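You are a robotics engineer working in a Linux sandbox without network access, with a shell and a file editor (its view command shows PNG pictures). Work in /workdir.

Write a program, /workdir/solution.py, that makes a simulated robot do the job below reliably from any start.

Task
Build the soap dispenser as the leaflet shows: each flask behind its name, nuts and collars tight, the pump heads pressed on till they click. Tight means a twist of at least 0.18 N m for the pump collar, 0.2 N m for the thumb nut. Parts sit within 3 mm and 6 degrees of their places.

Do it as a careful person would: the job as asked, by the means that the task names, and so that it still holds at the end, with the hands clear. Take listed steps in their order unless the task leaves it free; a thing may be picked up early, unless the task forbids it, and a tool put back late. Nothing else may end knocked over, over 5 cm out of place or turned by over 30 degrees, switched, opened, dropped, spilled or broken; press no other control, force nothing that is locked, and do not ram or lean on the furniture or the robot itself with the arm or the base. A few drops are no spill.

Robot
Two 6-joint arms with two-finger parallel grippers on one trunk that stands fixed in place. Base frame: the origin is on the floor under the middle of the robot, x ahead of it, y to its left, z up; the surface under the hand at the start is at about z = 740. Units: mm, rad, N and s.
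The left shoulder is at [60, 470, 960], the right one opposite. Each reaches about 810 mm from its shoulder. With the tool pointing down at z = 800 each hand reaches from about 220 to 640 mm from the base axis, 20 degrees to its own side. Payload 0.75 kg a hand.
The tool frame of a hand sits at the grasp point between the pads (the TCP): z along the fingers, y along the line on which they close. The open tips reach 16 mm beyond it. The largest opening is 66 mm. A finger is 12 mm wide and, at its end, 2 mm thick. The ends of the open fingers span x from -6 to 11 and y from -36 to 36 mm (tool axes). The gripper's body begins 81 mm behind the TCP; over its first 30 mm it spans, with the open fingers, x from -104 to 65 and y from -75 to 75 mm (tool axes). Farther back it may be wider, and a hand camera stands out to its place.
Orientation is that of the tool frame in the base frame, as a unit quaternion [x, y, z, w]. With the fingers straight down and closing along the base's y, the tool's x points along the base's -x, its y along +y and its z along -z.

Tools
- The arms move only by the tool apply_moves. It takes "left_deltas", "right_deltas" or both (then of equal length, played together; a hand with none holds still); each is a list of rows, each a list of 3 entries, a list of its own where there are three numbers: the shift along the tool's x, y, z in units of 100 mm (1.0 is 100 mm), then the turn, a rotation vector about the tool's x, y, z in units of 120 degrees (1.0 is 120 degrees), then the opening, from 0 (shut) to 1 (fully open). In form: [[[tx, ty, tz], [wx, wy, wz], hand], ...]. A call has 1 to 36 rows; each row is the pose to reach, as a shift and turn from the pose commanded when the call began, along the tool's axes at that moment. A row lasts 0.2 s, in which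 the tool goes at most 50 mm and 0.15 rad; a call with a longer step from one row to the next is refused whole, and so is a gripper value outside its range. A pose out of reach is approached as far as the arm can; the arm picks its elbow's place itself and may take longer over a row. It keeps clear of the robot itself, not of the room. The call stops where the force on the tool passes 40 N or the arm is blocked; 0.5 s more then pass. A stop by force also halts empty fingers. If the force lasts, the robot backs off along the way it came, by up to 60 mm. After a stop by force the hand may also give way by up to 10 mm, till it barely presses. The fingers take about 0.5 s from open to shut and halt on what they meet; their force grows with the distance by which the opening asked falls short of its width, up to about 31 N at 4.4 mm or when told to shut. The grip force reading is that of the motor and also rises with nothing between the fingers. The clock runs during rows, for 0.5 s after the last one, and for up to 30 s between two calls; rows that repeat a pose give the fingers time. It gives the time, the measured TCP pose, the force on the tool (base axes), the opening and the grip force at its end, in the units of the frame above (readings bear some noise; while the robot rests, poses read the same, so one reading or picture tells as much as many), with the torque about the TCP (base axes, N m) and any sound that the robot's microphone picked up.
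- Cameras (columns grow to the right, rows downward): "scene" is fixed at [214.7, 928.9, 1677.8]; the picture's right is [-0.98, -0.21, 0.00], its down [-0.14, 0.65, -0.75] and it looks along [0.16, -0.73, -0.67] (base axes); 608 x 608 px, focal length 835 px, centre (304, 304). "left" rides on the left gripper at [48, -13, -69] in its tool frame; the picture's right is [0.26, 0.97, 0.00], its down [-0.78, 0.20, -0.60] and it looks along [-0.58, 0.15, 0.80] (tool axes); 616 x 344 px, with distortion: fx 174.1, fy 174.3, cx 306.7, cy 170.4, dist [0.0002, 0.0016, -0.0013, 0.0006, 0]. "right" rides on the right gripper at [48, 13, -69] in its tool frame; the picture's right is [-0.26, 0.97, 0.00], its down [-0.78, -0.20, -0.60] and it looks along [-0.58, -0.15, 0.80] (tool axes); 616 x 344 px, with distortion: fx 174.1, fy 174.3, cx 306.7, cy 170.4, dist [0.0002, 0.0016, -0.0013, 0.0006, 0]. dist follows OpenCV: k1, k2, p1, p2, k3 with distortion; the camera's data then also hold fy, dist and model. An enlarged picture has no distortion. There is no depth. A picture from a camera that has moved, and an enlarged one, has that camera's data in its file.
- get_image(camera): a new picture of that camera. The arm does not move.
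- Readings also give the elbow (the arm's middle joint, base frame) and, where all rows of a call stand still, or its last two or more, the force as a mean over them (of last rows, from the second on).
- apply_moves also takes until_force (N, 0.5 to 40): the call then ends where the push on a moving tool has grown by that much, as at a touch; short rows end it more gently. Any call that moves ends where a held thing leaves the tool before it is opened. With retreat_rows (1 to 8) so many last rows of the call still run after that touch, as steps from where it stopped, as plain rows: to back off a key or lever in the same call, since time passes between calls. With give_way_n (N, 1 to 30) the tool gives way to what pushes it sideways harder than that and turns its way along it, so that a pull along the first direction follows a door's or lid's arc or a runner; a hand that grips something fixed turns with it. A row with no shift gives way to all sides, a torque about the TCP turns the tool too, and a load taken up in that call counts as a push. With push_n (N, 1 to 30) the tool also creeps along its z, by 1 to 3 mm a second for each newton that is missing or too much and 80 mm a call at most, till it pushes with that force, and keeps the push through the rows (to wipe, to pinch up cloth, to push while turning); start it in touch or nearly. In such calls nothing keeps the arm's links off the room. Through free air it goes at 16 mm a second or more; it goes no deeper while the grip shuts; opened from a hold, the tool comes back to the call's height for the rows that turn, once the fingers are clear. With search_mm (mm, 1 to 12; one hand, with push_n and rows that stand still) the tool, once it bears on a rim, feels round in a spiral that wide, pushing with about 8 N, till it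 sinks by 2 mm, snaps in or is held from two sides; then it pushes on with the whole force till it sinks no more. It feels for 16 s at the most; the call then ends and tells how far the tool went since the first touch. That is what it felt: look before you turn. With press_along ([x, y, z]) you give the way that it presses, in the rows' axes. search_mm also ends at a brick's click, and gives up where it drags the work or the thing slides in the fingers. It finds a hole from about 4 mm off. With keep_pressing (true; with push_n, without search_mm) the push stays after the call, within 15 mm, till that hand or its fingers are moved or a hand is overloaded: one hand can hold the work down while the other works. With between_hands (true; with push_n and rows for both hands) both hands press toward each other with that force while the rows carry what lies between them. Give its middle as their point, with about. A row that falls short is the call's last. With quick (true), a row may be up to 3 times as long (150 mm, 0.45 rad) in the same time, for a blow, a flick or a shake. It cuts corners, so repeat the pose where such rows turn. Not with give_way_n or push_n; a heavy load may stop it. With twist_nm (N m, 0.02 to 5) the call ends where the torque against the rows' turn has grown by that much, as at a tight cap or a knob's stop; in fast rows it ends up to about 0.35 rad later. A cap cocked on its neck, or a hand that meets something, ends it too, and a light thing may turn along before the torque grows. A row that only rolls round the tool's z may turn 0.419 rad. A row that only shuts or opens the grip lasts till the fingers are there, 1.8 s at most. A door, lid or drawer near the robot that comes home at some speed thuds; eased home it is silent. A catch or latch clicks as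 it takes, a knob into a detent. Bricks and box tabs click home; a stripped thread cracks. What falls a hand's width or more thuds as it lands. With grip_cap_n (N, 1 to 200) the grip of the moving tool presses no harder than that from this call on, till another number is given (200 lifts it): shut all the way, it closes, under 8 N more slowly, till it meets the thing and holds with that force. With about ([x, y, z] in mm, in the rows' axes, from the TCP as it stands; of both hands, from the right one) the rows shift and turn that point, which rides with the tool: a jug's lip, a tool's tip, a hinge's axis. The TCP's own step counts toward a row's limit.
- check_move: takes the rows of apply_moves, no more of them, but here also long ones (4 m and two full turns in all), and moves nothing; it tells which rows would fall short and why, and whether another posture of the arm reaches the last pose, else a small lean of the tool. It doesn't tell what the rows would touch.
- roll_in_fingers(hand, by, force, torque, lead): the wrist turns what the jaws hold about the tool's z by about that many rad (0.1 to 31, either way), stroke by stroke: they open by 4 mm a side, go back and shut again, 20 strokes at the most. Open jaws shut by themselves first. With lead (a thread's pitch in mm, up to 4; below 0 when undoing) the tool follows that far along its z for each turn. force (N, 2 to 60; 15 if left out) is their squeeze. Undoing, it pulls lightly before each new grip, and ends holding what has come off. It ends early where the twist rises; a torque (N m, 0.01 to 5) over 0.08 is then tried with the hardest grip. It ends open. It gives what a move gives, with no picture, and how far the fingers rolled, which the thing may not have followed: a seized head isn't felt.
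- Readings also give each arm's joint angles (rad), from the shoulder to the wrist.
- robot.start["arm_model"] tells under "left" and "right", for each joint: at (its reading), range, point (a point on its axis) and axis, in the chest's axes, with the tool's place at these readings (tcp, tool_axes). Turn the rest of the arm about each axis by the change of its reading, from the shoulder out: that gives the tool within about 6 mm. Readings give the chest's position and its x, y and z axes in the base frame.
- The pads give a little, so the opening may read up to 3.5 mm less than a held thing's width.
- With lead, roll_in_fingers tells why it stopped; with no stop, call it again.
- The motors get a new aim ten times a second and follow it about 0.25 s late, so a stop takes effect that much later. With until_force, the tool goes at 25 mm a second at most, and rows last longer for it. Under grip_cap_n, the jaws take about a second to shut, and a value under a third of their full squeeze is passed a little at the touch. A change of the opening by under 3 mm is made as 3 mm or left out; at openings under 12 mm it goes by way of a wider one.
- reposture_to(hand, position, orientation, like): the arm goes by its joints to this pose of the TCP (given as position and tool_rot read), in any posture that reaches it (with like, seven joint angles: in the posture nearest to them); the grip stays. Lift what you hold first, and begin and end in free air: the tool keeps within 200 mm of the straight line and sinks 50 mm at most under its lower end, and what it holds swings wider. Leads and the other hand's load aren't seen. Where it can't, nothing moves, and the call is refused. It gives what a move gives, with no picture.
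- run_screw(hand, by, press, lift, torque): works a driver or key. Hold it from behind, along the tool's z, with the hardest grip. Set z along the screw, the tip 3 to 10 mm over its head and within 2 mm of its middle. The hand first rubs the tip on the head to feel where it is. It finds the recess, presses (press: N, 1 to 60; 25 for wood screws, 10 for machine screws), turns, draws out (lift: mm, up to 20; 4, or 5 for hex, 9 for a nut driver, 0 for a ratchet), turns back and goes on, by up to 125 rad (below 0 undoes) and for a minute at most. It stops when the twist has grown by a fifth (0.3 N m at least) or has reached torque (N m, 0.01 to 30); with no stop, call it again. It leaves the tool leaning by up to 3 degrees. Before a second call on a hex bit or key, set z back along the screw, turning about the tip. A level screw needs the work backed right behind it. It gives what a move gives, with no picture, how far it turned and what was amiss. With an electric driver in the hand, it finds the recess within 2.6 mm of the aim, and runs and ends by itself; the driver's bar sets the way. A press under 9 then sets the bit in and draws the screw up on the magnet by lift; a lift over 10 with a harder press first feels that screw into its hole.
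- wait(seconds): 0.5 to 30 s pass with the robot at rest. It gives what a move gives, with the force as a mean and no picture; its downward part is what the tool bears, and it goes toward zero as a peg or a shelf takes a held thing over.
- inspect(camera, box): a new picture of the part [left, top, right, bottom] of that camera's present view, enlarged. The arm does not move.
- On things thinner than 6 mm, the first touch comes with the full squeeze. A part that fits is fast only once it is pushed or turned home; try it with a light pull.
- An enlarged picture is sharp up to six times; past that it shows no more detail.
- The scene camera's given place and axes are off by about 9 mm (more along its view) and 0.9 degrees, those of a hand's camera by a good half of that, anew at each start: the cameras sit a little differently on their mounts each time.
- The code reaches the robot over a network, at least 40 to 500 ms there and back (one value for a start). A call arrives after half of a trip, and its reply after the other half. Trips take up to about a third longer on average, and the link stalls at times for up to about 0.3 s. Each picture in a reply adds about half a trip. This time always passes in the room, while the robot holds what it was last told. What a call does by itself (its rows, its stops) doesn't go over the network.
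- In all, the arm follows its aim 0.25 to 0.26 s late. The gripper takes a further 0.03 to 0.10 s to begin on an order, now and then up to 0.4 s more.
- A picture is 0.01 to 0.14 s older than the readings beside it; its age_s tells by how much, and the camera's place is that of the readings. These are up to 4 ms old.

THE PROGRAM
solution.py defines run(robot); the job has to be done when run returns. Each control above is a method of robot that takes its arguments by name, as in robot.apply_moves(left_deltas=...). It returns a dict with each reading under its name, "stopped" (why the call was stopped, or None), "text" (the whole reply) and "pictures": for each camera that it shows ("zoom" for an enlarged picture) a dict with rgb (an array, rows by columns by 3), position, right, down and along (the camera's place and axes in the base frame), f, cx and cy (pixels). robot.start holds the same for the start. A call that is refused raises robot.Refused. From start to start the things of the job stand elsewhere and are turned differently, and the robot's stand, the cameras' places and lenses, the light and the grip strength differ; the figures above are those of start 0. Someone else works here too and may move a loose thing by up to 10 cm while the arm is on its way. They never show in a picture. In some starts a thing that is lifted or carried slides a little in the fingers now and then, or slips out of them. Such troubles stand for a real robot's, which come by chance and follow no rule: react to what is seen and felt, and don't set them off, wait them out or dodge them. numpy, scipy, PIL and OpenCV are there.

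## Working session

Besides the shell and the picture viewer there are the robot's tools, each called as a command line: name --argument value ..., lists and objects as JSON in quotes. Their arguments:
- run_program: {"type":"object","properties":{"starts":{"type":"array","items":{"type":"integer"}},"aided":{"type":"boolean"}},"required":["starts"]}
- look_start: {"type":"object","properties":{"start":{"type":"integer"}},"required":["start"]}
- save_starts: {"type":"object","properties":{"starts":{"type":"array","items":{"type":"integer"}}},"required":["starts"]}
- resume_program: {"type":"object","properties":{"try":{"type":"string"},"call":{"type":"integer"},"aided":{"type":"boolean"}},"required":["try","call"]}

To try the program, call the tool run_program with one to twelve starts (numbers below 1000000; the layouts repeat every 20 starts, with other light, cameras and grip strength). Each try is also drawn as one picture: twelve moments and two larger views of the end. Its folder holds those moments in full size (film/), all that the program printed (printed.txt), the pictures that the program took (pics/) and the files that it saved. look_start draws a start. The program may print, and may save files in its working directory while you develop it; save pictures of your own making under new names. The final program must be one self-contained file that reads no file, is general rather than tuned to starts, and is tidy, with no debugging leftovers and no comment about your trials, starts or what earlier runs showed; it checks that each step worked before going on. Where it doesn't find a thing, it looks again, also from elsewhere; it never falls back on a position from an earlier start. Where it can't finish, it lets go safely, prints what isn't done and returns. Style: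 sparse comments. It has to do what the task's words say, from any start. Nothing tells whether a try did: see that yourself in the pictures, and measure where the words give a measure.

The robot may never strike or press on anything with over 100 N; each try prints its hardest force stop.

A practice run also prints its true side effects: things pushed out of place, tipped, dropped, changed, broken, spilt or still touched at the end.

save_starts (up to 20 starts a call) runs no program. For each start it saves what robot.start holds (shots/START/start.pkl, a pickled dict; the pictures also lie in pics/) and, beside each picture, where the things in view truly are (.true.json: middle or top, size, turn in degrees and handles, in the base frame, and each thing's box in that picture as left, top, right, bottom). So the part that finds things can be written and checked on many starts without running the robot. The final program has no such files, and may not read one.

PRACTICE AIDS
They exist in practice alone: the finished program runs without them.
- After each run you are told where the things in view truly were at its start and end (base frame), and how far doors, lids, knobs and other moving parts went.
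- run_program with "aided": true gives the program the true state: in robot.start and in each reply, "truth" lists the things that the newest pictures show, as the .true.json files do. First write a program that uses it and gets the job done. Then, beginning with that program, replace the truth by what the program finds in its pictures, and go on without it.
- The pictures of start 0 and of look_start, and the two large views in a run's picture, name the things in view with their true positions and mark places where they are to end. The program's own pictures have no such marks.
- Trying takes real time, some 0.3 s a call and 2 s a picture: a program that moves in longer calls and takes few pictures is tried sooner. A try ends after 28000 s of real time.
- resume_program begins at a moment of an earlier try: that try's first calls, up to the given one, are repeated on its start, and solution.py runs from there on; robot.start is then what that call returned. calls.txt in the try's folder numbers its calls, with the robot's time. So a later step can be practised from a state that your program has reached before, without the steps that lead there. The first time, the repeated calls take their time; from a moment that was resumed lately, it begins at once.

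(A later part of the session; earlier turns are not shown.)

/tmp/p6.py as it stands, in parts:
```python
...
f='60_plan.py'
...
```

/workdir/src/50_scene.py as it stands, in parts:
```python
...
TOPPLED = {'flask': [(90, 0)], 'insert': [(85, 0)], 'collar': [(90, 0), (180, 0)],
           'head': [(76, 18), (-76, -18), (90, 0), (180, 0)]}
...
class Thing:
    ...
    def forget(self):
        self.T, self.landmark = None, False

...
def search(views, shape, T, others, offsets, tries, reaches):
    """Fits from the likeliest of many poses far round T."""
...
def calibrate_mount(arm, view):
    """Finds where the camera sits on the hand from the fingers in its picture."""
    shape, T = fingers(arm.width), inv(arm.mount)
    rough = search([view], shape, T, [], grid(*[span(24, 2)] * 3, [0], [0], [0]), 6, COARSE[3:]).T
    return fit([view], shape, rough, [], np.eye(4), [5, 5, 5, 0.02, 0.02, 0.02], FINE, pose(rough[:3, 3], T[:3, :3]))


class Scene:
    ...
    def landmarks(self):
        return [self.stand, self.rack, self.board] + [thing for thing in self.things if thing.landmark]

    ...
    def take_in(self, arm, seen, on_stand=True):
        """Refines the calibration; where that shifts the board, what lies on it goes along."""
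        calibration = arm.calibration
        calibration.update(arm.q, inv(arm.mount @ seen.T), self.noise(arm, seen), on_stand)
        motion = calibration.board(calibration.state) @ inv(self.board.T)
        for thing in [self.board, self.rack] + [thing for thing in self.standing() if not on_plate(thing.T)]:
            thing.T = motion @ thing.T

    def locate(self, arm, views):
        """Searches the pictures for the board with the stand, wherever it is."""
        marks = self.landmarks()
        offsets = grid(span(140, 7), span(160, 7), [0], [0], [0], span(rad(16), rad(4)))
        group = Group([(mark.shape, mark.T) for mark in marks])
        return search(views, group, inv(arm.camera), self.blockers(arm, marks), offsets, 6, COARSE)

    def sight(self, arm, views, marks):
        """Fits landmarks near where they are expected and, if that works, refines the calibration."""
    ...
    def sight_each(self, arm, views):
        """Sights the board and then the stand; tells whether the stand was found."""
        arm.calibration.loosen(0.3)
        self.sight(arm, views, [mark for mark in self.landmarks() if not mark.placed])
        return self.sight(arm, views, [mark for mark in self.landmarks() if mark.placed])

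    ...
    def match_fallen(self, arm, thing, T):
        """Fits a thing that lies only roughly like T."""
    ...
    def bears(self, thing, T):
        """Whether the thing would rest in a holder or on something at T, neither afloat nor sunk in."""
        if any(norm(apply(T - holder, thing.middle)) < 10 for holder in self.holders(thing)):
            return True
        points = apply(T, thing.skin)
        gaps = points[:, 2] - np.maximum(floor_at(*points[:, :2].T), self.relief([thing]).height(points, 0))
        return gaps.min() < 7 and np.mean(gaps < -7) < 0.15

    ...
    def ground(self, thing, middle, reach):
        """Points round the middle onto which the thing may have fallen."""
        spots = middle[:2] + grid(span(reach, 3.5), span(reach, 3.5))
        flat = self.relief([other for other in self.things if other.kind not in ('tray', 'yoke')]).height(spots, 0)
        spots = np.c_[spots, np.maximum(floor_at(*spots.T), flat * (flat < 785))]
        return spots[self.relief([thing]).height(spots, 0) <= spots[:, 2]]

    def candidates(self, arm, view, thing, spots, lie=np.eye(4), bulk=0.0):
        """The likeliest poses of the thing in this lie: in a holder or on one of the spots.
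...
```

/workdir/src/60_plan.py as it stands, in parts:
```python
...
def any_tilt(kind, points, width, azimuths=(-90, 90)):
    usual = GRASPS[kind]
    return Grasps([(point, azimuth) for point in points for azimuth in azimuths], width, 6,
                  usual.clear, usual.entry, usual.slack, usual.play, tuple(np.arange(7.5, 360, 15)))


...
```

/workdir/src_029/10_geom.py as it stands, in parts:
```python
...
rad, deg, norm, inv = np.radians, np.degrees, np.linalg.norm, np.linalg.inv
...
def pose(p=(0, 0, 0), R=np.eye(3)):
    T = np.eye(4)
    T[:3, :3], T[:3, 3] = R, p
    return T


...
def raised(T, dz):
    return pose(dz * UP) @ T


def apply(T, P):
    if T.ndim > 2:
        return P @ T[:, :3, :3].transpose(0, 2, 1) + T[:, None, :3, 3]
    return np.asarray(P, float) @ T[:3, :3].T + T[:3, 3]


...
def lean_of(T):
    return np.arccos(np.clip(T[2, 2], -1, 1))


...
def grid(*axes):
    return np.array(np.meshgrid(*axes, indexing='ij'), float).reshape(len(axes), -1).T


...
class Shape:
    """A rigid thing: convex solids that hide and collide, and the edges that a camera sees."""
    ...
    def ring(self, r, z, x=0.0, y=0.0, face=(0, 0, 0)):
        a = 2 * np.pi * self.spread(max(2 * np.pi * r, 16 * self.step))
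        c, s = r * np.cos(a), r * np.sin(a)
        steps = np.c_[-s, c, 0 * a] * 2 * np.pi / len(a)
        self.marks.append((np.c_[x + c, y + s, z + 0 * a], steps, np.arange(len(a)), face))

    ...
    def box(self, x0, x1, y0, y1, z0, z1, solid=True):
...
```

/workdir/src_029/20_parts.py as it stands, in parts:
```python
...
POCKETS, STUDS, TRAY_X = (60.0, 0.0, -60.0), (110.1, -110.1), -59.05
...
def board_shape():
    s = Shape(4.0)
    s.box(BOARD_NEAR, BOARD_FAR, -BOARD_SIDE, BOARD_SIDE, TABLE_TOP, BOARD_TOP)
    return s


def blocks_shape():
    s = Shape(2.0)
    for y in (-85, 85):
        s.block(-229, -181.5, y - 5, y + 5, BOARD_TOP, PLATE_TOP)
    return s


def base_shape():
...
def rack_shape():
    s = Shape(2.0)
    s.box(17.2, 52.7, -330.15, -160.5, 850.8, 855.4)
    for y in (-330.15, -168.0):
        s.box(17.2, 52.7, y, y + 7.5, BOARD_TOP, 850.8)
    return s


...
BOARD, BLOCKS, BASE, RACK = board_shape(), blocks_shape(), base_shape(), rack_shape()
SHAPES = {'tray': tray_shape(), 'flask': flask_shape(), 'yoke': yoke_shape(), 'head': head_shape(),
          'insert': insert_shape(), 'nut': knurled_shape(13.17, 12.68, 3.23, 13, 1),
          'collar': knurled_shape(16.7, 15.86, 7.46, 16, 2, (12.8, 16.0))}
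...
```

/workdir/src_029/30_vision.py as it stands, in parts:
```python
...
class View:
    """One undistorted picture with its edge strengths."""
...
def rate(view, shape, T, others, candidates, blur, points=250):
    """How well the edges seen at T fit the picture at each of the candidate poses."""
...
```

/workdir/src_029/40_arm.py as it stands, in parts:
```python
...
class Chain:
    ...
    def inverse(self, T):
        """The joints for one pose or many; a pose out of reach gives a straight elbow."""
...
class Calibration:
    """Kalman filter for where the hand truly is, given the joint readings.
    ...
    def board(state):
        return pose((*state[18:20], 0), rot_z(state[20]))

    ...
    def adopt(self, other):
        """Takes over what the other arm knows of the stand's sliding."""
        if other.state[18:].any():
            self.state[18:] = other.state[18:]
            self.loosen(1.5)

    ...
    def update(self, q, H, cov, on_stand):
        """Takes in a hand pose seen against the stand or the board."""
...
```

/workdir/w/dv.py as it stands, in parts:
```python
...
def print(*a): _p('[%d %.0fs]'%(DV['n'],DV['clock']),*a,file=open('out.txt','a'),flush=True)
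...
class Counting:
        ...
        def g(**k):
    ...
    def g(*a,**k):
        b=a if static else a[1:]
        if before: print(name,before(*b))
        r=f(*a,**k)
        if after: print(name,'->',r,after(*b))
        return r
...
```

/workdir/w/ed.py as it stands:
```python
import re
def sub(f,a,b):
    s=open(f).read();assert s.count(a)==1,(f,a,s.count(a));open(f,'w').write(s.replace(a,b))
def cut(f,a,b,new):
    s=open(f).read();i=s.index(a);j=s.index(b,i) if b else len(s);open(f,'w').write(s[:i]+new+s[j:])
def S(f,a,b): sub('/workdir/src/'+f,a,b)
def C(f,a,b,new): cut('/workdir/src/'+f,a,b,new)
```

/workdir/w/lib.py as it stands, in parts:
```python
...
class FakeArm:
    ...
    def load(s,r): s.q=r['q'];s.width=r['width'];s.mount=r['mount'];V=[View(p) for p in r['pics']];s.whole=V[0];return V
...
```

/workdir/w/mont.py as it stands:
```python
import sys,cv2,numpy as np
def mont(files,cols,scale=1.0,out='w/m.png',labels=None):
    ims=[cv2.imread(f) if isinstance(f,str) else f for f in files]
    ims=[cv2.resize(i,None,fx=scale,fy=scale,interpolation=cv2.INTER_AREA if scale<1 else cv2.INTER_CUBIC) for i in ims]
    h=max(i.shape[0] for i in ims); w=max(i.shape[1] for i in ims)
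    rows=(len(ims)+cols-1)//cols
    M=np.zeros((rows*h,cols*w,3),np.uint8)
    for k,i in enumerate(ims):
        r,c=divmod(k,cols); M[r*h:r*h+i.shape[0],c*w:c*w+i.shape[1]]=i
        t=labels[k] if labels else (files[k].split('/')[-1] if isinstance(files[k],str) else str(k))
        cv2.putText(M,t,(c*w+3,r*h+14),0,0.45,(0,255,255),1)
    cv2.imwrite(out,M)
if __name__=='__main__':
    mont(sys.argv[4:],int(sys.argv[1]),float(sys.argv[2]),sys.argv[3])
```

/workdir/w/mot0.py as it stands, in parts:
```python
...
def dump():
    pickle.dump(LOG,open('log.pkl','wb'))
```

```bash
cd /workdir && n59=$(grep -A4 "DROPPED TEXT yoke -52" runs/031_start59/out.txt | grep sight | head -1 | sed 's/^\[\([0-9]*\).*/\1/'); n57=$(grep -A4 "DROPPED TEXT yoke -13" runs/031_start57/out.txt | grep sight | head -1 | sed 's/^\[\([0-9]*\).*/\1/'); echo $n57 $n59; python3 w/mont.py 2 1 /tmp/m.png runs/031_start56/pics/236_zoom.png runs/031_start56/pics/237_zoom.png runs/031_start57/pics/${n57}_zoom.png runs/031_start59/pics/${n59}_zoom.png; cat src/30_vision.py
```

```text
306 318


# Pictures

class View:
    """One undistorted picture with its edge strengths."""

    def __init__(self, picture):
        self.rgb = np.ascontiguousarray(picture['rgb'])
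        self.f, self.centre = picture['f'], np.array([picture['cx'], picture['cy']]) - 0.5
        self.size = np.array(self.rgb.shape[1::-1])
        self.read = pose(picture['position'], np.c_[picture['right'], picture['down'], picture['along']])
        self.read[:3, :3] = Rotation.from_matrix(self.read[:3, :3]).as_matrix()
        self.tone = cv2.GaussianBlur(self.rgb.astype(np.float32) + 45, (0, 0), 0.7)
        self.fields = {}

    def project(self, X):
        return X[..., :2] / np.maximum(X[..., 2:], 1.0) * self.f + self.centre

    def inside(self, uv, border=3):
        return np.all((uv >= border) & (uv < self.size - 1 - border), axis=-1)

    def outline(self, X, D, number, spacing):
        """Thins edge points (camera frame) to the spacing; gives their indices, pixels and normals."""
        uv = self.project(X)
        along = self.project(X + D) - uv
        step = norm(along, axis=1)
        stride = np.clip(np.round(spacing / np.maximum(step, 1e-3)), 1, 1000).astype(int)
        keep = np.flatnonzero((X[:, 2] > 15) & self.inside(uv) & (step > 0.02) & (number % stride == stride // 2))
        along = along[keep] / step[keep, None]
        return keep, uv[keep], np.c_[-along[:, 1], along[:, 0]]

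    def crossings(self, uv, normal, reach):
        """Offsets and strengths of the edges that lie across each normal."""
        s = np.arange(-reach - 2, reach + 3, dtype=np.float32)
        profile = 0
        for side in (-1.5, 0, 1.5):
            start = uv + side * np.c_[normal[:, 1], -normal[:, 0]]
            x, y = [(start[:, k, None] + s * normal[:, k, None]).astype(np.float32) for k in (0, 1)]
            profile = profile + cv2.remap(self.tone, x, y, cv2.INTER_LINEAR, borderMode=cv2.BORDER_REPLICATE)
        slope = (profile[:, 2:] - profile[:, :-2]) / 2
        g = np.sqrt(slope.mean(2) ** 2 + 2 * slope.var(2))
        a, b, c = g[:, :-2], g[:, 1:-1], g[:, 2:]
        strength = b / profile[:, 2:-2].mean(2)
        peak = (b > a) & (b >= c) & (strength > 0.011)
        offset = s[2:-2] + 0.5 * (a - c) / np.minimum(a - 2 * b + c, -1e-9) * peak
        return offset, strength * peak

    def field(self, blur):
        """Edge evidence for eight directions, spread by blur pixels."""
        if blur not in self.fields:
            gx, gy = [cv2.Sobel(np.log(self.tone), -1, *d, scale=0.125) for d in ((1, 0), (0, 1))]
            xx, yy, xy = (gx * gx).mean(2), (gy * gy).mean(2), (gx * gy).mean(2)
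            angle = 0.5 * np.arctan2(2 * xy, xx - yy)
            strength = np.clip((np.sqrt(xx + yy) - 0.008) / 0.03, 0, 1)
            layers = []
            for k in range(8):
                e = strength * np.maximum(np.cos(2 * angle - k * np.pi / 4), 0) ** 4
                e = cv2.GaussianBlur(e, (0, 0), blur) - 0.8 * cv2.GaussianBlur(e, (0, 0), 3 * blur + 2)
                layers.append(np.minimum(e * max(1, 0.8 * blur), 0.6))
            self.fields[blur] = np.array(layers, np.float32)
        return self.fields[blur]


def seen_edges(shape, T, others):
    """The shape's edge points that a camera sees; T and the poses in others are in its frame."""
    eye = inv(T)[:3, 3]
    P, D, number = shape.edges(eye)
    keep = np.flatnonzero(~shape.hides(eye, P, -0.25))
    for other, place, grow in others:
        back = inv(place)
        keep = keep[~other.hides(back[:3, 3], apply(back @ T, P[keep]), grow)]
    return P[keep], D[keep], number[keep]


def rate(view, shape, T, others, candidates, blur, points=250):
    """How well the edges seen at T fit the picture at each of the candidate poses."""
    P, D, number = seen_edges(shape, T, others)
    keep = view.outline(apply(T, P), D @ T[:3, :3].T, number, 2.0)[0]
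    if len(keep) < 6:
        return np.zeros(len(candidates))
    keep = keep[np.linspace(0, len(keep) - 1, min(points, len(keep))).astype(int)]
    P, D, field = P[keep].astype(np.float32), D[keep].astype(np.float32), view.field(blur)
    scores = []
    for k in range(0, len(candidates), 1000):
        C = candidates[k:k + 1000].astype(np.float32)
        R = C[:, :3, :3].transpose(0, 2, 1)
        X = P @ R + C[:, None, :3, 3]
        uv = view.project(X)
        along = view.project(X + D @ R) - uv
        layer = np.round(np.arctan2(along[..., 0], -along[..., 1]) * 8 / np.pi).astype(int) % 8
        ok = view.inside(uv, 1) & (X[..., 2] > 15)
        u, v = np.moveaxis(np.where(ok[..., None], uv + 0.5, 0).astype(int), 2, 0)
        scores.append((field[layer, v, u] * ok).mean(1))
    return np.concatenate(scores)


class Fit:
    """A pose in the camera's frame, with the share and count of edge points found and the uncertainty."""

    def __init__(self, T, share, count, cov):
        self.T, self.share, self.count, self.cov, self.merit = T, share, count, cov, share ** 3 * count


def fit(views, shape, T, others, frame, spread, reaches, prior=None):
    """Moves the shape onto the pictures' edges.

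    The six degrees of freedom are those of frame; spread gives their deviations or covariance about prior.
    reaches are the search distances in turn, in pixels of the whole picture.
    """
    to_frame = inv(frame)
    prior = T if prior is None else prior
    stiff = inv(spread if np.ndim(spread) == 2 else np.diag(np.square(spread)))
    for turn, reach in enumerate(reaches):
        if turn % 3 == 0:
            P, D, number = seen_edges(shape, T, others)
        X = apply(T, P)
        sets, taken = [], np.zeros(len(P), bool)
        for view in sorted(views, key=lambda v: -v.f):
            keep, uv, normal = view.outline(X, D @ T[:3, :3].T, number, 4.0)
            fresh = ~taken[keep]
            taken |= view.inside(view.project(X), 8)
            if fresh.any():
                wide = max(reach * view.f / 175, 1.6)
                sets.append((view, P[keep[fresh]], uv[fresh], normal[fresh], wide,
                             *view.crossings(uv[fresh], normal[fresh], int(wide + 1.5))))
        if not sets:
            return Fit(T, 0.0, 0, inv(stiff))
        for narrow in (0.7, 0.5, 0.4, 0.33):
            H, b = stiff.copy(), -stiff @ untwist(to_frame @ T @ inv(prior) @ frame)
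            found = total = 0
            for view, points, uv, normal, wide, offset, strength in sets:
                X = apply(T, points)
                scale = view.f / X[:, 2]
                miss = offset - np.einsum('ij,ij->i', view.project(X) - uv, normal)[:, None]
                floor = np.hypot(0.5, 0.12 * scale)
                window = np.maximum(wide * narrow, floor)[:, None]
                merit = np.sqrt(np.minimum(strength, 0.1) * 10) * np.exp(-0.5 * (miss / window) ** 2)
                best = np.arange(len(X)), merit.argmax(1)
                miss, weight = miss[best], merit[best] / (8 * floor ** 2)
                g = np.c_[normal, -np.einsum('ij,ij->i', normal, X[:, :2]) / X[:, 2]] * scale[:, None]
                g = g @ frame[:3, :3]
                J = np.c_[g, np.cross(apply(to_frame, X), g)]
                H += J.T @ (J * weight[:, None])
                b += J.T @ (weight * miss)
                found += np.sum((weight > 0) & (np.abs(miss) < 2 * floor))
                total += len(X)
            T = frame @ twist(np.linalg.solve(H, b)) @ to_frame @ T
    return Fit(T, found / total, found, inv(H))[ WARN:0@0.033] global loadsave.cpp:275 findDecoder imread_('runs/031_start57/pics/306_zoom.png'): can't open/read file: check file path/integrity
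[ WARN:0@0.033] global loadsave.cpp:275 findDecoder imread_('runs/031_start59/pics/318_zoom.png'): can't open/read file: check file path/integrity
Traceback (most recent call last):
  File "/workdir/w/mont.py", line 14, in <module>
    mont(sys.argv[4:],int(sys.argv[1]),float(sys.argv[2]),sys.argv[3])
    ~~~~^^^^^^^^^^^^^^^^^^^^^^^^^^^^^^^^^^^^^^^^^^^^^^^^^^^^^^^^^^^^^^
  File "/workdir/w/mont.py", line 4, in mont
    ims=[cv2.resize(i,None,fx=scale,fy=scale,interpolation=cv2.INTER_AREA if scale<1 else cv2.INTER_CUBIC) for i in ims]
         ~~~~~~~~~~^^^^^^^^^^^^^^^^^^^^^^^^^^^^^^^^^^^^^^^^^^^^^^^^^^^^^^^^^^^^^^^^^^^^^^^^^^^^^^^^^^^^^^^
cv2.error: OpenCV(4.12.0) /io/opencv/modules/imgproc/src/resize.cpp:4208: error: (-215:Assertion failed) !ssize.empty() in function 'resize'
```

View /tmp/m.png

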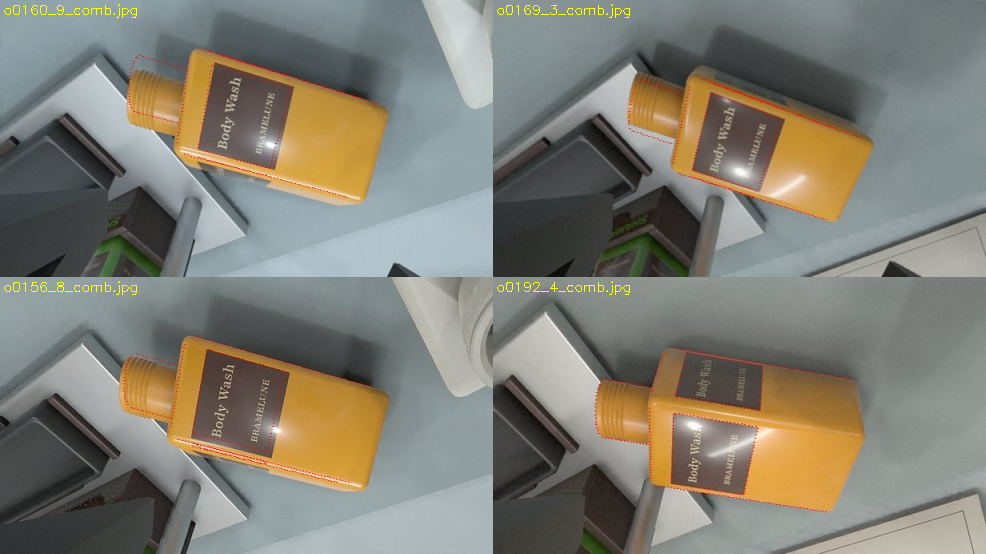

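```bash
cd /workdir && ls runs/031_start57/pics | grep -E "^(29|30|31)[0-9]_zoom.png" | tr '\n' ' '; ls runs/031_start59/pics | grep -E "^(31|32|33)[0-9]_zoom.png" | tr '\n' ' '; ls runs/031_start57 runs/031_start59| grep comb | tr '\n' ' '; python3 w/mont.py 2 1 /tmp/m.png runs/031_start56/pics/236_zoom.png runs/031_start56/pics/237_zoom.png $(ls runs/031_start57/*comb.jpg | tail -1) $(ls runs/031_start59/*comb.jpg | tail -1)
```

```text
290_zoom.png 300_zoom.png 301_zoom.png 304_zoom.png 305_zoom.png 318_zoom.png 319_zoom.png 321_zoom.png 322_zoom.png 323_zoom.png 325_zoom.png 326_zoom.png 327_zoom.png 330_zoom.png 331_zoom.png 332_zoom.png 333_zoom.png 334_zoom.png 336_zoom.png 339_zoom.png o0244_7_comb.jpg o0251_8_comb.jpg o0310_7_comb.jpg o0317_9_comb.jpg o0324_1_comb.jpg o0332_2_comb.jpg o0339_4_comb.jpg o0355_5_comb.jpg o0474_3_comb.jpg o0495_4_comb.jpg o0502_6_comb.jpg o0058_7_comb.jpg o0065_8_comb.jpg o0088_1_comb.jpg o0095_2_comb.jpg o0290_6_comb.jpg o0297_7_comb.jpg o0322_0_comb.jpg o0329_1_comb.jpg o0336_2_comb.jpg o0344_3_comb.jpg o0351_4_comb.jpg o0358_5_comb.jpg o0381_6_comb.jpg o0395_7_comb.jpg o0499_1_comb.jpg o0520_2_comb.jpg o0534_3_comb.jpg o0563_4_comb.jpg o0570_5_comb.jpg o0577_6_comb.jpg o0661_2_comb.jpg o0682_3_comb.jpg o0689_4_comb.jpg 
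```

View /tmp/m.png

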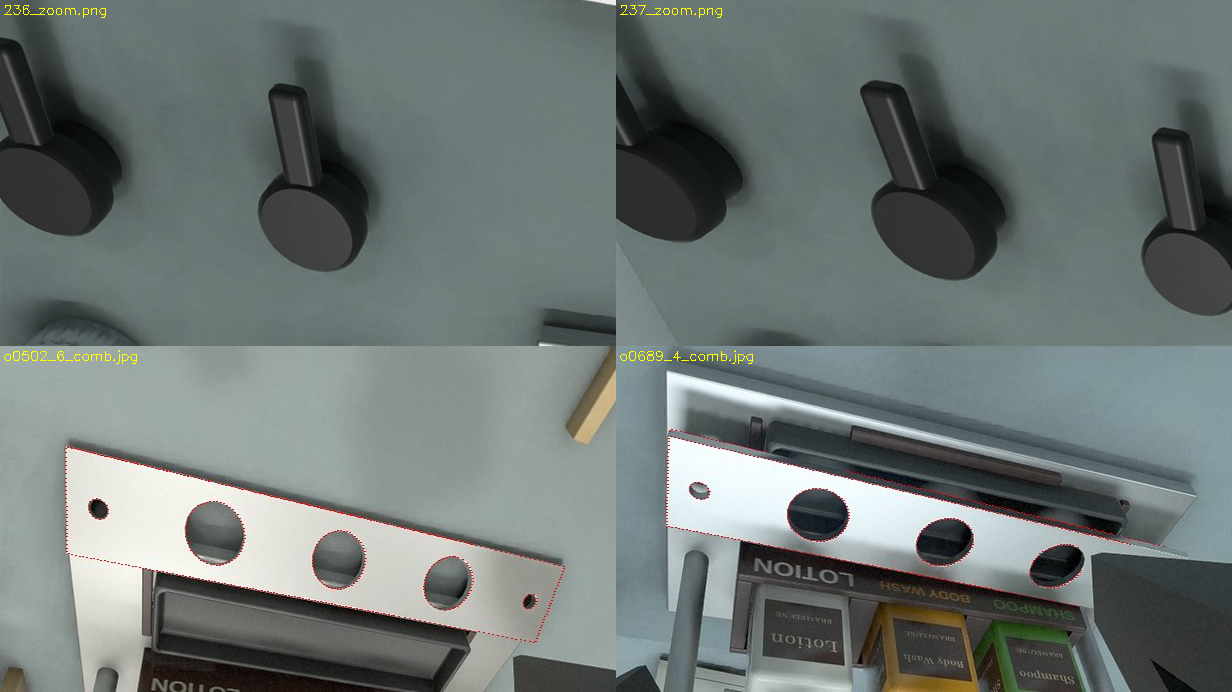

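```bash
cd /workdir && cat runs/031_start56/pics/236_zoom.json | head -c 700; echo; python3 - <<'EOF'
import json,glob
for s in (56,57,59):
    d=f'/workdir/runs/031_start{s}'
    fs=sorted(glob.glob(d+'/pics/*_zoom.json'))
    calls=[l.split()[0] for l in open(d+'/calls.txt') if 'inspect' in l]
    print(s,len(fs),len(calls),fs[0][-14:],fs[-1][-14:])
EOF
ls runs/031_start56
```

```text
{"position": [224.2, -63.6, 1040.5], "right": [-0.1081, 0.9933, 0.0427], "down": [0.7057, 0.0464, 0.7071], "along": [0.7003, 0.1065, -0.7058], "f": 1040.9, "cx": 835.1, "cy": 630.8, "age_s": 0.122}
56 499 499 /001_zoom.json /799_zoom.json
57 297 297 /001_zoom.json /632_zoom.json
59 455 455 /001_zoom.json /825_zoom.json
calls.log
calls.txt
film
film.png
o0032_1_tray.jpg
o0033_2_flask.jpg
o0034_3_flask.jpg
o0035_4_flask.jpg
o0038_5_tray.jpg
o0041_6_tray.jpg
o0050_7_tray.jpg
o0053_8_tray.jpg
o0075_9_tray.jpg
o0081_0_flask.jpg
o0084_1_flask.jpg
o0094_2_flask.jpg
o0097_3_flask.jpg
o0118_4_flask.jpg
o0124_5_flask.jpg
o0127_6_flask.jpg
o0136_7_flask.jpg
o0139_8_flask.jpg
o0160_0_flask.jpg
o0160_9_flask.jpg
o0166_1_flask.jpg
o0169_2_flask.jpg
o0179_3_flask.jpg
o0182_4_flask.jpg
o0203_5_flask.jpg
o0208_6_nut.jpg
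o0209_7_nut.jpg
o0210_8_head.jpg
o0211_9_head.jpg
o0212_0_head.jpg
o0213_1_collar.jpg
o0214_2_collar.jpg
o0215_3_collar.jpg
o0219_4_yoke.jpg
o0222_5_yoke.jpg
o0241_6_comb.jpg
o0256_7_comb.jpg
o0274_8_bad.jpg
o0285_9_comb.jpg
o0303_0_bad.jpg
o0334_1_bad.jpg
o0335_2_yoke.jpg
o0336_3_yoke.jpg
o0337_4_yoke.jpg
o0338_5_yoke.jpg
o0342_6_collar.jpg
o0343_7_yoke.jpg
o0344_8_yoke.jpg
o0345_9_yoke.jpg
o0346_0_yoke.jpg
o0349_1_bad.jpg
o0350_2_collar.jpg
o0351_3_yoke.jpg
o0352_4_yoke.jpg
o0353_5_yoke.jpg
o0354_6_yoke.jpg
o0358_7_yoke.jpg
o0359_8_yoke.jpg
o0360_9_yoke.jpg
o0361_0_yoke.jpg
o0365_1_bad.jpg
o0366_2_yoke.jpg
o0367_3_yoke.jpg
o0368_4_yoke.jpg
o0369_5_yoke.jpg
o0373_6_yoke.jpg
o0374_7_yoke.jpg
o0375_8_yoke.jpg
o0376_9_yoke.jpg
o0380_0_yoke.jpg
o0381_1_yoke.jpg
o0382_2_yoke.jpg
o0383_3_yoke.jpg
o0387_4_yoke.jpg
o0388_5_yoke.jpg
o0389_6_yoke.jpg
o0390_7_yoke.jpg
o0394_8_bad.jpg
o0405_9_comb.jpg
o0412_0_comb.jpg
o0422_1_bad.jpg
o0468_2_bad.jpg
o0469_3_yoke.jpg
o0470_4_yoke.jpg
o0471_5_yoke.jpg
o0472_6_yoke.jpg
o0476_7_collar.jpg
o0477_8_yoke.jpg
o0478_9_yoke.jpg
o0479_0_yoke.jpg
o0480_1_yoke.jpg
o0483_2_bad.jpg
o0484_3_collar.jpg
o0485_4_yoke.jpg
o0486_5_yoke.jpg
o0487_6_yoke.jpg
o0488_7_yoke.jpg
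o0492_8_collar.jpg
o0493_9_yoke.jpg
o0494_0_yoke.jpg
o0495_1_yoke.jpg
o0496_2_yoke.jpg
o0501_3_yoke.jpg
o0502_4_yoke.jpg
o0503_5_yoke.jpg
o0504_6_yoke.jpg
o0508_7_yoke.jpg
o0509_8_yoke.jpg
o0510_9_yoke.jpg
o0511_0_yoke.jpg
o0515_1_yoke.jpg
o0516_2_yoke.jpg
o0517_3_yoke.jpg
o0518_4_yoke.jpg
o0522_5_yoke.jpg
o0523_6_yoke.jpg
o0524_7_yoke.jpg
o0525_8_yoke.jpg
o0529_9_bad.jpg
o0540_0_comb.jpg
o0557_1_bad.jpg
o0572_2_bad.jpg
o0590_3_comb.jpg
o0597_4_comb.jpg
o0617_5_bad.jpg
o0618_6_yoke.jpg
o0619_7_yoke.jpg
o0620_8_yoke.jpg
o0621_9_yoke.jpg
o0625_0_collar.jpg
o0626_1_yoke.jpg
o0627_2_yoke.jpg
o0628_3_yoke.jpg
o0629_4_yoke.jpg
o0632_5_bad.jpg
o0633_6_yoke.jpg
o0634_7_yoke.jpg
o0635_8_yoke.jpg
o0636_9_yoke.jpg
o0640_0_collar.jpg
o0641_1_yoke.jpg
o0642_2_yoke.jpg
o0643_3_yoke.jpg
o0644_4_yoke.jpg
o0649_5_yoke.jpg
o0650_6_yoke.jpg
o0651_7_yoke.jpg
o0652_8_yoke.jpg
o0656_9_yoke.jpg
o0657_0_yoke.jpg
o0658_1_yoke.jpg
o0659_2_yoke.jpg
o0663_3_yoke.jpg
o0664_4_yoke.jpg
o0665_5_yoke.jpg
o0666_6_yoke.jpg
o0670_7_yoke.jpg
o0671_8_yoke.jpg
o0672_9_yoke.jpg
o0673_0_yoke.jpg
o0677_1_bad.jpg
o0688_2_comb.jpg
o0705_3_bad.jpg
o0738_4_comb.jpg
out.txt
pics
printed.txt
solution.py
```

```bash
cd /workdir && cat > w/replay.py <<'EOF'
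exec(open('/workdir/w/lib.py').read())
import re
class Replay:
    def __init__(s,d,ck='set_flasks'):
        s.d=d;fs=sorted(glob.glob(d+'/pics/*_zoom.json'),key=lambda f:int(os.path.basename(f).split('_')[0]))
        s.pic=dict(zip([int(l.split()[0]) for l in open(d+'/calls.txt') if 'inspect' in l],fs))
        s.rep={int(b.split()[0]):b for b in open(d+'/calls.log').read().split('#')[1:]}
        s.st=pickle.load(open(d+'/ck_%s.pkl'%ck,'rb'));s.lines=open(d+'/out.txt').read().split('\n')
    def view(s,n):
        j=json.load(open(s.pic[n]));j['rgb']=cv2.imread(s.pic[n][:-4]+'png')[:,:,::-1];return View(j)
    def at(s,n,side):
        S=Scene();st=pickle.loads(pickle.dumps(s.st))
        for t,d in zip(S.things,st['things']): t.__dict__.update(d)
        S.board.T=S.rack.T=st['board'];A=FakeArm(side);d=st['arms'][side=='right'];A.calibration.__dict__.update(d['cal']);A.mount=d['mount']
        b=s.rep[max(k for k in s.rep if k<n)];g=lambda k:eval(re.search(side+'_'+k+': (.*)',b)[1])
        A.q=A.chain.inverse(pose(g('position'),Rotation.from_quat(g('tool_rot')).as_matrix()));A.width=g('grip_width');return S,A
    def combs(s,name):
        n=None
        for l in s.lines:
            if ' sight ' in l: n=int(l[1:].split()[0])
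            m=re.search(r'comb %s (\w+) (\S+) (\S+) (\S+) (\d+)(.*)'%name,l)
            if m: yield n,m[1],np.array([float(m[k]) for k in(2,3,4)]),int(m[5]),m[6]
EOF
cat > /tmp/y1.py <<'EOF'
exec(open('/workdir/w/replay.py').read())
def holes():
    s=Shape(1.5)
    for y in POCKETS: s.ring(13.3,5,0,y)
    for y in STUDS: s.ring(3.9,5,0,y)
    return s
HOLES=holes()
for run in sys.argv[1:]:
    R=Replay('/workdir/runs/'+run);k=0
    for n,side,spot,reach,old in R.combs('yoke'):
        if reach!=200 or abs(spot[1])>100: continue
        k+=1
        if k>4: break
        S,A=R.at(n,side);th=S.things[4];th.forget();V=[R.view(n-1),R.view(n)];S.sight_each(A,V);A.picture=lambda *a:V[1]
        t0=time.time();th.shape=HOLES;C=S.candidates(A,V[0],th,S.ground(th,spot,reach),np.eye(4),0.3);th.shape=SHAPES['yoke'];t1=time.time()
        F=[S.match_fallen(A,th,T) for T in C]
        print(run,n,side,'OLD',old[:34],'NEW',' | '.join('%s>%.2f/%d %s L%.0f'%(T[:3,3].round().astype(int),f.share,f.count,apply(f.T,th.middle).round().astype(int),deg(lean_of(f.T))) for T,f in list(zip(C,F))[:2]),'%.0f+%.0fs'%(t1-t0,time.time()-t1),flush=True)
EOF
(python3 /tmp/y1.py 031_start56 031_start57 030_start58 > /tmp/a.txt 2>&1 &  python3 /tmp/y1.py 031_start59 030_start59 030_start60 > /tmp/b.txt 2>&1; wait); cat /tmp/a.txt /tmp/b.txt | sed 's/  */ /g'
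```

```text
Traceback (most recent call last):
 File "/tmp/y1.py", line 9, in <module>
 R=Replay('/workdir/runs/'+run);k=0
 File "<string>", line 8, in __init__
FileNotFoundError: [Errno 2] No such file or directory: '/workdir/runs/031_start56/ck_set_flasks.pkl'
Traceback (most recent call last):
 File "/tmp/y1.py", line 9, in <module>
 R=Replay('/workdir/runs/'+run);k=0
 File "<string>", line 8, in __init__
FileNotFoundError: [Errno 2] No such file or directory: '/workdir/runs/031_start59/ck_set_flasks.pkl'
```

```bash
cd /workdir && head -8 runs/031_start56/out.txt | cut -c1-80; head -30 runs/031_start56/calls.txt | tr '\n' ';'
```

```text
[9 11s]   sight right True S 0.93/1866 -3.4 -3.6 0.7 | -0.3 -0.9 -0.5 | slid 0.0
[12 13s]   sight right True S 0.88/1638 0.3 0.4 -0.5 | 0.2 0.1 -0.1 | slid 0.0 0
[15 15s]   sight right True S 0.84/1456 -1.5 0.1 0.9 | 0.0 0.4 0.2 | slid 0.0 0.
[22 26s]   sight left True S 0.95/1560 0.0 1.1 -0.8 | 0.2 -0.2 -0.1 | slid 0.0 0
[25 29s]   sight left True S 0.88/1709 0.5 0.5 -0.7 | -0.2 0.3 -0.1 | slid 0.0 0
[28 31s]   sight left True S 0.92/1442 -1.4 -0.4 1.2 | -0.0 0.4 0.1 | slid 0.0 0
[28 31s] put tray -59.0 0.0 764.0 ========
[28 31s] survey left (-130, 240, 760)
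1 0.7 s inspect;2 0.8 s inspect;3 4.3 s apply_moves;4 7.2 s apply_moves;5 7.3 s inspect;6 7.4 s inspect;7 10.7 s apply_moves;8 10.8 s inspect;9 10.9 s inspect;10 13.2 s apply_moves;11 13.3 s inspect;12 13.5 s inspect;13 15.2 s apply_moves;14 15.3 s inspect;15 15.5 s inspect;16 19.7 s apply_moves;17 22.9 s apply_moves;18 23.0 s inspect;19 23.2 s inspect;20 26.1 s apply_moves;21 26.2 s inspect;22 26.4 s inspect;23 28.6 s apply_moves;24 28.7 s inspect;25 28.8 s inspect;26 30.6 s apply_moves;27 30.7 s inspect;28 30.8 s inspect;29 33.2 s apply_moves;30 33.3 s inspect;
```

```bash
cd /workdir && python3 - <<'EOF'
exec(open('/workdir/w/ed.py').read())
f='/workdir/w/replay.py'
sub(f,"s.st=pickle.load(open(d+'/ck_%s.pkl'%ck,'rb'));s.lines=open(d+'/out.txt').read().split('\\n')","""s.lines=open(d+'/out.txt').read().split('\\n')
        if os.path.exists(d+'/ck_%s.pkl'%ck): s.st=pickle.load(open(d+'/ck_%s.pkl'%ck,'rb'));return
        s.st=pickle.load(open('/workdir/runs/029_start97/ck_%s.pkl'%ck,'rb'));s.st['board']=np.eye(4)
        for t in s.st['things'][8:]: t['T']=None
        for side,n0 in(('right',6),('left',19)):
            A=s.at(n0,side)[1];S=Scene();A.calibration=Calibration(A.chain,pose((520,40,0)))
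            if side=='left': A.calibration.adopt(cal)
            A.mount=inv(calibrate_mount(A,s.view(n0-1)).T);S.take_in(A,S.locate(A,[s.view(n0-1),s.view(n0)]))
            for n in n0+np.array([3,6,9]): A.q=s.at(n,side)[1].q;S.sight(A,[s.view(n-1),s.view(n)],S.landmarks())
            cal=A.calibration;s.st['arms'][side=='right'].update(mount=A.mount,cal={k:getattr(cal,k) for k in('start','last','state','cov')})
        pickle.dump(s.st,open(d+'/ck_%s.pkl'%ck,'wb'))""")
EOF
(python3 /tmp/y1.py 031_start56 031_start57 030_start58 > /tmp/a.txt 2>&1 &  python3 /tmp/y1.py 031_start59 030_start59 030_start60 > /tmp/b.txt 2>&1; wait); cat /tmp/a.txt /tmp/b.txt | sed 's/  */ /g'
```

```text
031_start56 237 right OLD 0.66/378 -259.4 117.3 749.4 L2 NEW [-205 0 764]>0.48/237 [-222 -42 762] L9 | [-199 -142 752]>0.45/212 [-219 -88 754] L7 13+2s
031_start56 252 left OLD 0.68/417 -259.2 -111.3 751.2 L1 | NEW [-205 0 764]>0.49/225 [-223 -24 771] L21 | [-185 -148 752]>0.18/34 [-172 -165 763] L21 13+3s
031_start56 422 right OLD NEW [-205 0 764]>0.47/230 [-222 -6 765] L20 | [-182 -149 752]>0.20/67 [-161 -162 754] L7 13+3s
031_start56 451 left OLD NEW [-205 0 764]>0.48/256 [-223 8 775] L9 | [-182 -152 752]>0.34/56 [-169 -175 756] L47 12+3s
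031_start57 240 right OLD 0.99/642 -55.8 -11.1 783.8 L0 | 0 NEW [-205 0 764]>0.44/213 [-223 -6 767] L17 | [ -38 -128 752]>0.36/67 [ -37 -128 758] L8 14+2s
031_start57 306 left OLD 0.67/408 -260.1 -121.0 753.0 L2 | NEW [-205 0 764]>0.46/202 [-224 -34 773] L10 | [-101 -2 752]>1.00/328 [-105 0 764] L27 14+2s
031_start57 328 right OLD 0.64/394 -258.4 112.1 748.9 L6 NEW [-205 0 764]>0.45/211 [-222 34 773] L8 | [-101 2 752]>0.97/325 [-105 0 764] L26 13+7s
031_start57 491 right OLD 0.98/674 -102.9 0.3 764.4 L27 NEW [-205 0 764]>0.41/208 [-222 -42 763] L10 | [-101 2 752]>0.97/322 [-105 1 765] L26 13+8s
030_start58 258 left OLD 0.80/533 -127.6 5.3 754.8 L0 NEW [-205 0 764]>0.52/241 [-223 -24 773] L26 | [-129 6 752]>0.83/281 [-129 5 753] L21 12+18s
030_start58 344 right OLD 0.85/570 -111.6 -25.2 760.3 L25 NEW [-205 0 764]>0.50/249 [-226 34 765] L6 | [-112 -26 752]>0.99/332 [-112 -26 759] L18 12+2s
031_start59 286 left OLD 0.88/617 -132.4 24.3 754.3 L0 | 0 NEW [-205 0 764]>0.48/241 [-226 4 771] L6 | [-132 23 752]>0.78/280 [-134 24 754] L16 13+19s
031_start59 318 left OLD 0.66/396 -259.2 -120.9 751.4 L6 | NEW [-205 0 764]>0.52/263 [-226 -34 767] L9 | [-45 -2 770]>0.87/179 [-53 1 783] L1 14+3s
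031_start59 340 right OLD 0.71/465 -259.3 114.7 752.9 L1 | NEW [-205 0 764]>0.49/240 [-228 -42 765] L9 | [-45 5 770]>0.93/154 [-89 0 767] L25 14+2s
031_start59 516 right OLD 0.72/465 -259.9 106.3 751.9 L1 | NEW [-205 0 764]>0.50/216 [-227 34 762] L7 | [-45 5 770]>0.84/158 [-54 2 784] L0 14+3s
030_start59 258 right OLD 0.66/440 -259.5 127.2 752.5 L8 NEW [-205 0 764]>0.52/224 [-227 34 756] L8 | [-101 -23 752]>0.97/296 [-106 -25 764] L28 13+8s
030_start59 273 left OLD 0.68/424 -258.7 -118.0 752.4 L1 | NEW [-205 0 764]>0.53/245 [-225 40 741] L27 | [-104 34 752]>0.72/237 [-107 35 761] L35 13+17s
030_start60 262 left OLD 0.78/499 -123.8 30.6 761.0 L10 NEW [-205 0 764]>0.50/269 [-221 28 777] L12 | [-122 30 752]>0.93/318 [-124 31 760] L13 13+17s
030_start60 277 right OLD 0.82/529 -123.1 30.4 760.7 L10 NEW [-205 0 764]>0.54/277 [-223 6 777] L25 | [-122 33 752]>0.90/273 [-119 33 753] L18 12+17s
030_start60 310 right OLD 1.00/638 -71.8 3.7 784.1 L0 | 1.0 NEW [-205 0 764]>0.50/252 [-221 -46 767] L10 | [-62 5 770]>0.97/268 [-72 4 783] L1 13+2s
```

```bash
cd /workdir && cat > /tmp/p2.py <<'EOF'
exec(open('/workdir/w/ed.py').read())
S('20_parts.py',"""def yoke_shape():
    s = Shape(1.5)
    s.box(-20.7, 20.7, -122.8, 122.8, 0, 5)
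    for y in POCKETS:
        s.ring(13.3, 5, 0, y)
    for y in STUDS:
        s.ring(3.9, 5, 0, y)
    return s
""","""def holes_shape():
    s = Shape(1.5)
    for y in POCKETS:
        s.ring(13.3, 5, 0, y)
    for y in STUDS:
        s.ring(3.9, 5, 0, y)
    return s


def yoke_shape():
    s = holes_shape()
    s.box(-20.7, 20.7, -122.8, 122.8, 0, 5)
    return s
""")
S('20_parts.py',"BOARD, BLOCKS, BASE, RACK = board_shape(), blocks_shape(), base_shape(), rack_shape()","BOARD, BLOCKS, BASE, RACK, HOLES = board_shape(), blocks_shape(), base_shape(), rack_shape(), holes_shape()")
S('50_scene.py',"# How a toppled part lies: its turn","# How a fallen part lies, or leans on something: its turn")
S('50_scene.py',"""(90, 0), (180, 0)]}

""","""(90, 0), (180, 0)]}
LEANING = {'yoke': [(45, 90)]}

""")
C('50_scene.py',"        self.lies = [np.eye(4)]\n","    def forget","""        self.lies = [np.eye(4)] + [self.tipped(angles) for angles in TOPPLED.get(kind, ())]
        self.leans = [self.tipped(angles) for angles in LEANING.get(kind, ())]

    def tipped(self, angles):
        T = pose(R=Rotation.from_euler('XZ', rad(angles)).as_matrix()) @ pose(-self.middle)
        return raised(T, -apply(T, self.skin)[:, 2].min())

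""")
S('50_scene.py',"""        period = 2 * np.pi if abs(lie[2, 2]) < 0.5 else thing.period
""","""        period = 2 * np.pi if abs(lie[2, 2]) < 0.9 else thing.period
        shape = HOLES if thing.kind == 'yoke' else thing.shape
""")
S('50_scene.py',"score = rate(view, thing.shape, C[len(C) // 2]","score = rate(view, shape, C[len(C) // 2]")
S('70_work.py',"""        fits = [scene.match_fallen(arm, thing, T) for lie in thing.lies for T in scene.candidates(arm, view, thing, spots, lie, 0.3)]
""","""        fits = [scene.match_fallen(arm, thing, T)
                for lie in thing.lies + thing.leans for T in scene.candidates(arm, view, thing, spots, lie, 0.3)]
""")
S('60_plan.py',"""                   any_tilt('yoke', grid((-16.4, 16.4), POCKETS, [-0.5]), 8.6)],
""","""                   any_tilt('yoke', grid([0], (-30, 30), [-0.5]), 36, (0, 180))],
""")
EOF
python3 /tmp/p2.py; cat > /tmp/y1.py <<'EOF'
exec(open('/workdir/w/replay.py').read())
for run in sys.argv[1:]:
    R=Replay('/workdir/runs/'+run);k=0
    for n,side,spot,reach,old in R.combs('yoke'):
        if abs(spot[1])>100 or spot[0]<-200: continue
        k+=1
        if k>3: break
        S,A=R.at(n,side);th=S.things[4];th.forget();V=[R.view(n-1),R.view(n)];S.sight_each(A,V);A.picture=lambda *a:V[1]
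        t0=time.time();C=[T for lie in th.lies+th.leans for T in S.candidates(A,V[0],th,S.ground(th,spot,reach),lie,0.3)];t1=time.time()
        F=sorted([(S.match_fallen(A,th,T),i) for i,T in enumerate(C)],key=lambda e:-e[0].merit)
        print(run,n,side,reach,'OLD',old[:34],'NEW',' | '.join('#%d %.2f/%d %s L%.0f %s'%(i,f.share,f.count,apply(f.T,th.middle).round().astype(int),deg(lean_of(f.T)),'' if S.bears(th,f.T) else 'X') for f,i in F[:3]),'%.0f+%.0fs'%(t1-t0,time.time()-t1),flush=True)
EOF
(python3 /tmp/y1.py 031_start56 031_start57 030_start58 031_start63 > /tmp/a.txt 2>&1 &  python3 /tmp/y1.py 031_start59 030_start59 030_start60 031_start60 > /tmp/b.txt 2>&1; wait); cat /tmp/a.txt /tmp/b.txt | sed 's/  */ /g'
```

```text
Still running in the background as job /tmp/bash_jobs.1000/626237b5a8d7 (pid 10311).
```

```bash
cat /tmp/bash_jobs.1000/626237b5a8d7/stdout /tmp/bash_jobs.1000/626237b5a8d7/stderr
```

```text
031_start56 237 right 200 OLD 0.66/378 -259.4 117.3 749.4 L2 NEW #5 0.75/110 [ -33 -247 764] L49 X | #6 0.75/109 [ -26 -246 756] L49 X | #4 0.61/153 [ -43 -149 776] L49 39+23s
031_start56 252 left 200 OLD 0.68/417 -259.2 -111.3 751.2 L1 | NEW #5 0.74/142 [-123 -17 770] L61 X | #0 0.48/208 [-222 -27 767] L18 X | #2 0.51/126 [-218 -160 749] L31 X 38+8s
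031_start56 422 right 200 OLD NEW #4 0.72/104 [ -29 -250 761] L49 X | #6 0.64/143 [ -41 -140 776] L49 | #5 0.78/73 [ -14 -310 745] L49 X 42+20s
031_start57 240 right 200 OLD 0.99/642 -55.8 -11.1 783.8 L0 | 0 NEW #3 0.93/201 [-56 -11 784] L1 | #2 0.86/128 [-47 -12 772] L5 | #4 0.84/47 [-34 -24 780] L47 X 43+4s
031_start57 247 right 22 OLD 0.99/672 -55.8 -10.1 784.5 L0 | 0 NEW #0 0.98/380 [-56 -10 784] L1 | #1 0.98/380 [-56 -10 785] L0 | #3 0.98/380 [-56 -10 785] L0 3+3s
031_start57 306 left 200 OLD 0.67/408 -260.1 -121.0 753.0 L2 | NEW #1 1.00/329 [-105 0 764] L29 | #4 0.98/313 [-105 0 765] L35 | #2 1.00/250 [-105 0 764] L31 44+22s
030_start58 258 left 200 OLD 0.80/533 -127.6 5.3 754.8 L0 NEW #4 0.83/282 [-129 5 754] L16 | #3 0.83/280 [-129 5 754] L18 | #7 0.83/280 [-129 5 754] L19 39+41s
030_start58 265 left 22 OLD 0.85/560 -127.5 5.8 755.0 L0 | 0. NEW #7 0.97/242 [-102 -1 770] L59 | #6 0.99/223 [-98 -9 765] L59 X | #4 1.00/173 [-92 -27 762] L52 X 4+29s
030_start58 344 right 200 OLD 0.85/570 -111.6 -25.2 760.3 L25 NEW #1 0.99/333 [-111 -25 759] L19 | #5 0.99/332 [-112 -26 759] L17 | #3 0.96/325 [-111 -25 759] L23 42+13s
031_start63 235 left 200 OLD 0.99/588 -52.6 26.6 784.1 L0 | 0. NEW #1 0.89/185 [-54 27 784] L2 | #7 0.76/205 [-73 44 781] L53 | #3 0.74/100 [-39 79 776] L42 X 41+4s
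031_start63 242 left 22 OLD 1.00/662 -52.6 26.7 784.4 L0 | 0. NEW #0 0.98/391 [-53 26 785] L0 | #3 0.98/391 [-53 26 785] L0 | #1 0.98/391 [-53 26 785] L0 4+3s
031_start63 251 left 200 OLD 0.99/589 -53.3 26.5 784.5 L0 | 0. NEW #7 0.88/182 [-54 26 785] L1 | #1 0.87/182 [-54 26 785] L0 | #5 0.76/137 [-77 16 763] L21 X 39+5s
031_start59 286 left 200 OLD 0.88/617 -132.4 24.3 754.3 L0 | 0 NEW #4 0.79/284 [-134 24 753] L19 | #7 0.79/284 [-134 24 754] L18 | #2 0.79/282 [-133 24 755] L1 39+33s
031_start59 293 left 22 OLD 0.88/570 -133.7 23.7 754.7 L0 | 0 NEW #6 0.99/204 [-103 -3 767] L52 X | #1 0.77/313 [-134 24 755] L0 | #3 0.77/311 [-134 24 755] L0 5+37s
031_start59 318 left 200 OLD 0.66/396 -259.2 -120.9 751.4 L6 | NEW #1 0.87/179 [-53 1 783] L1 | #0 0.52/252 [-226 -21 765] L23 X | #3 0.67/67 [-45 48 764] L36 X 42+4s
030_start59 258 right 200 OLD 0.66/440 -259.5 127.2 752.5 L8 NEW #3 0.97/298 [-106 -25 764] L26 | #1 0.97/296 [-106 -25 764] L28 | #4 0.92/288 [-107 -25 766] L39 42+27s
030_start59 273 left 200 OLD 0.68/424 -258.7 -118.0 752.4 L1 | NEW #2 0.99/287 [-107 -24 766] L25 | #4 0.77/214 [-136 -27 772] L63 | #5 0.77/202 [-138 -39 775] L63 41+41s
030_start59 323 right 22 OLD NEW #1 0.99/258 [-105 -25 763] L32 | #4 0.65/257 [-105 -87 767] L32 | #5 0.65/257 [-105 -87 767] L31 2+39s
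030_start60 262 left 200 OLD 0.78/499 -123.8 30.6 761.0 L10 NEW #4 0.97/332 [-124 31 760] L13 | #7 0.93/317 [-124 31 760] L13 | #1 0.91/311 [-124 31 760] L12 39+34s
030_start60 269 left 22 OLD 0.77/461 -122.9 30.6 760.9 L10 | NEW #3 0.80/320 [-117 27 750] L26 X | #2 0.81/310 [-117 27 751] L21 X | #1 0.81/310 [-117 27 750] L24 X 6+45s
030_start60 277 right 200 OLD 0.82/529 -123.1 30.4 760.7 L10 NEW #4 0.90/289 [-120 33 754] L15 | #1 0.91/276 [-119 33 752] L19 X | #3 0.88/267 [-118 34 750] L17 X 40+34s
031_start60 236 left 200 OLD 0.98/637 -49.4 9.4 783.1 L1 NEW #3 0.82/113 [-67 -24 763] L37 X | #2 0.76/126 [-43 7 776] L8 | #7 0.77/107 [-64 -40 771] L52 X 38+4s
031_start60 243 left 22 OLD 0.99/657 -49.6 9.9 784.2 L0 | 0.9 NEW #2 0.91/356 [-50 10 784] L1 | #1 0.91/354 [-50 10 784] L1 | #3 0.91/354 [-50 10 784] L1 3+3s
031_start60 252 left 200 OLD 0.98/626 -49.0 9.4 782.8 L1 | 0.9 NEW #3 0.87/104 [-75 -30 755] L53 X | #4 0.77/108 [-59 -42 766] L51 X | #5 0.66/159 [-77 19 765] L31 X 37+3s
```

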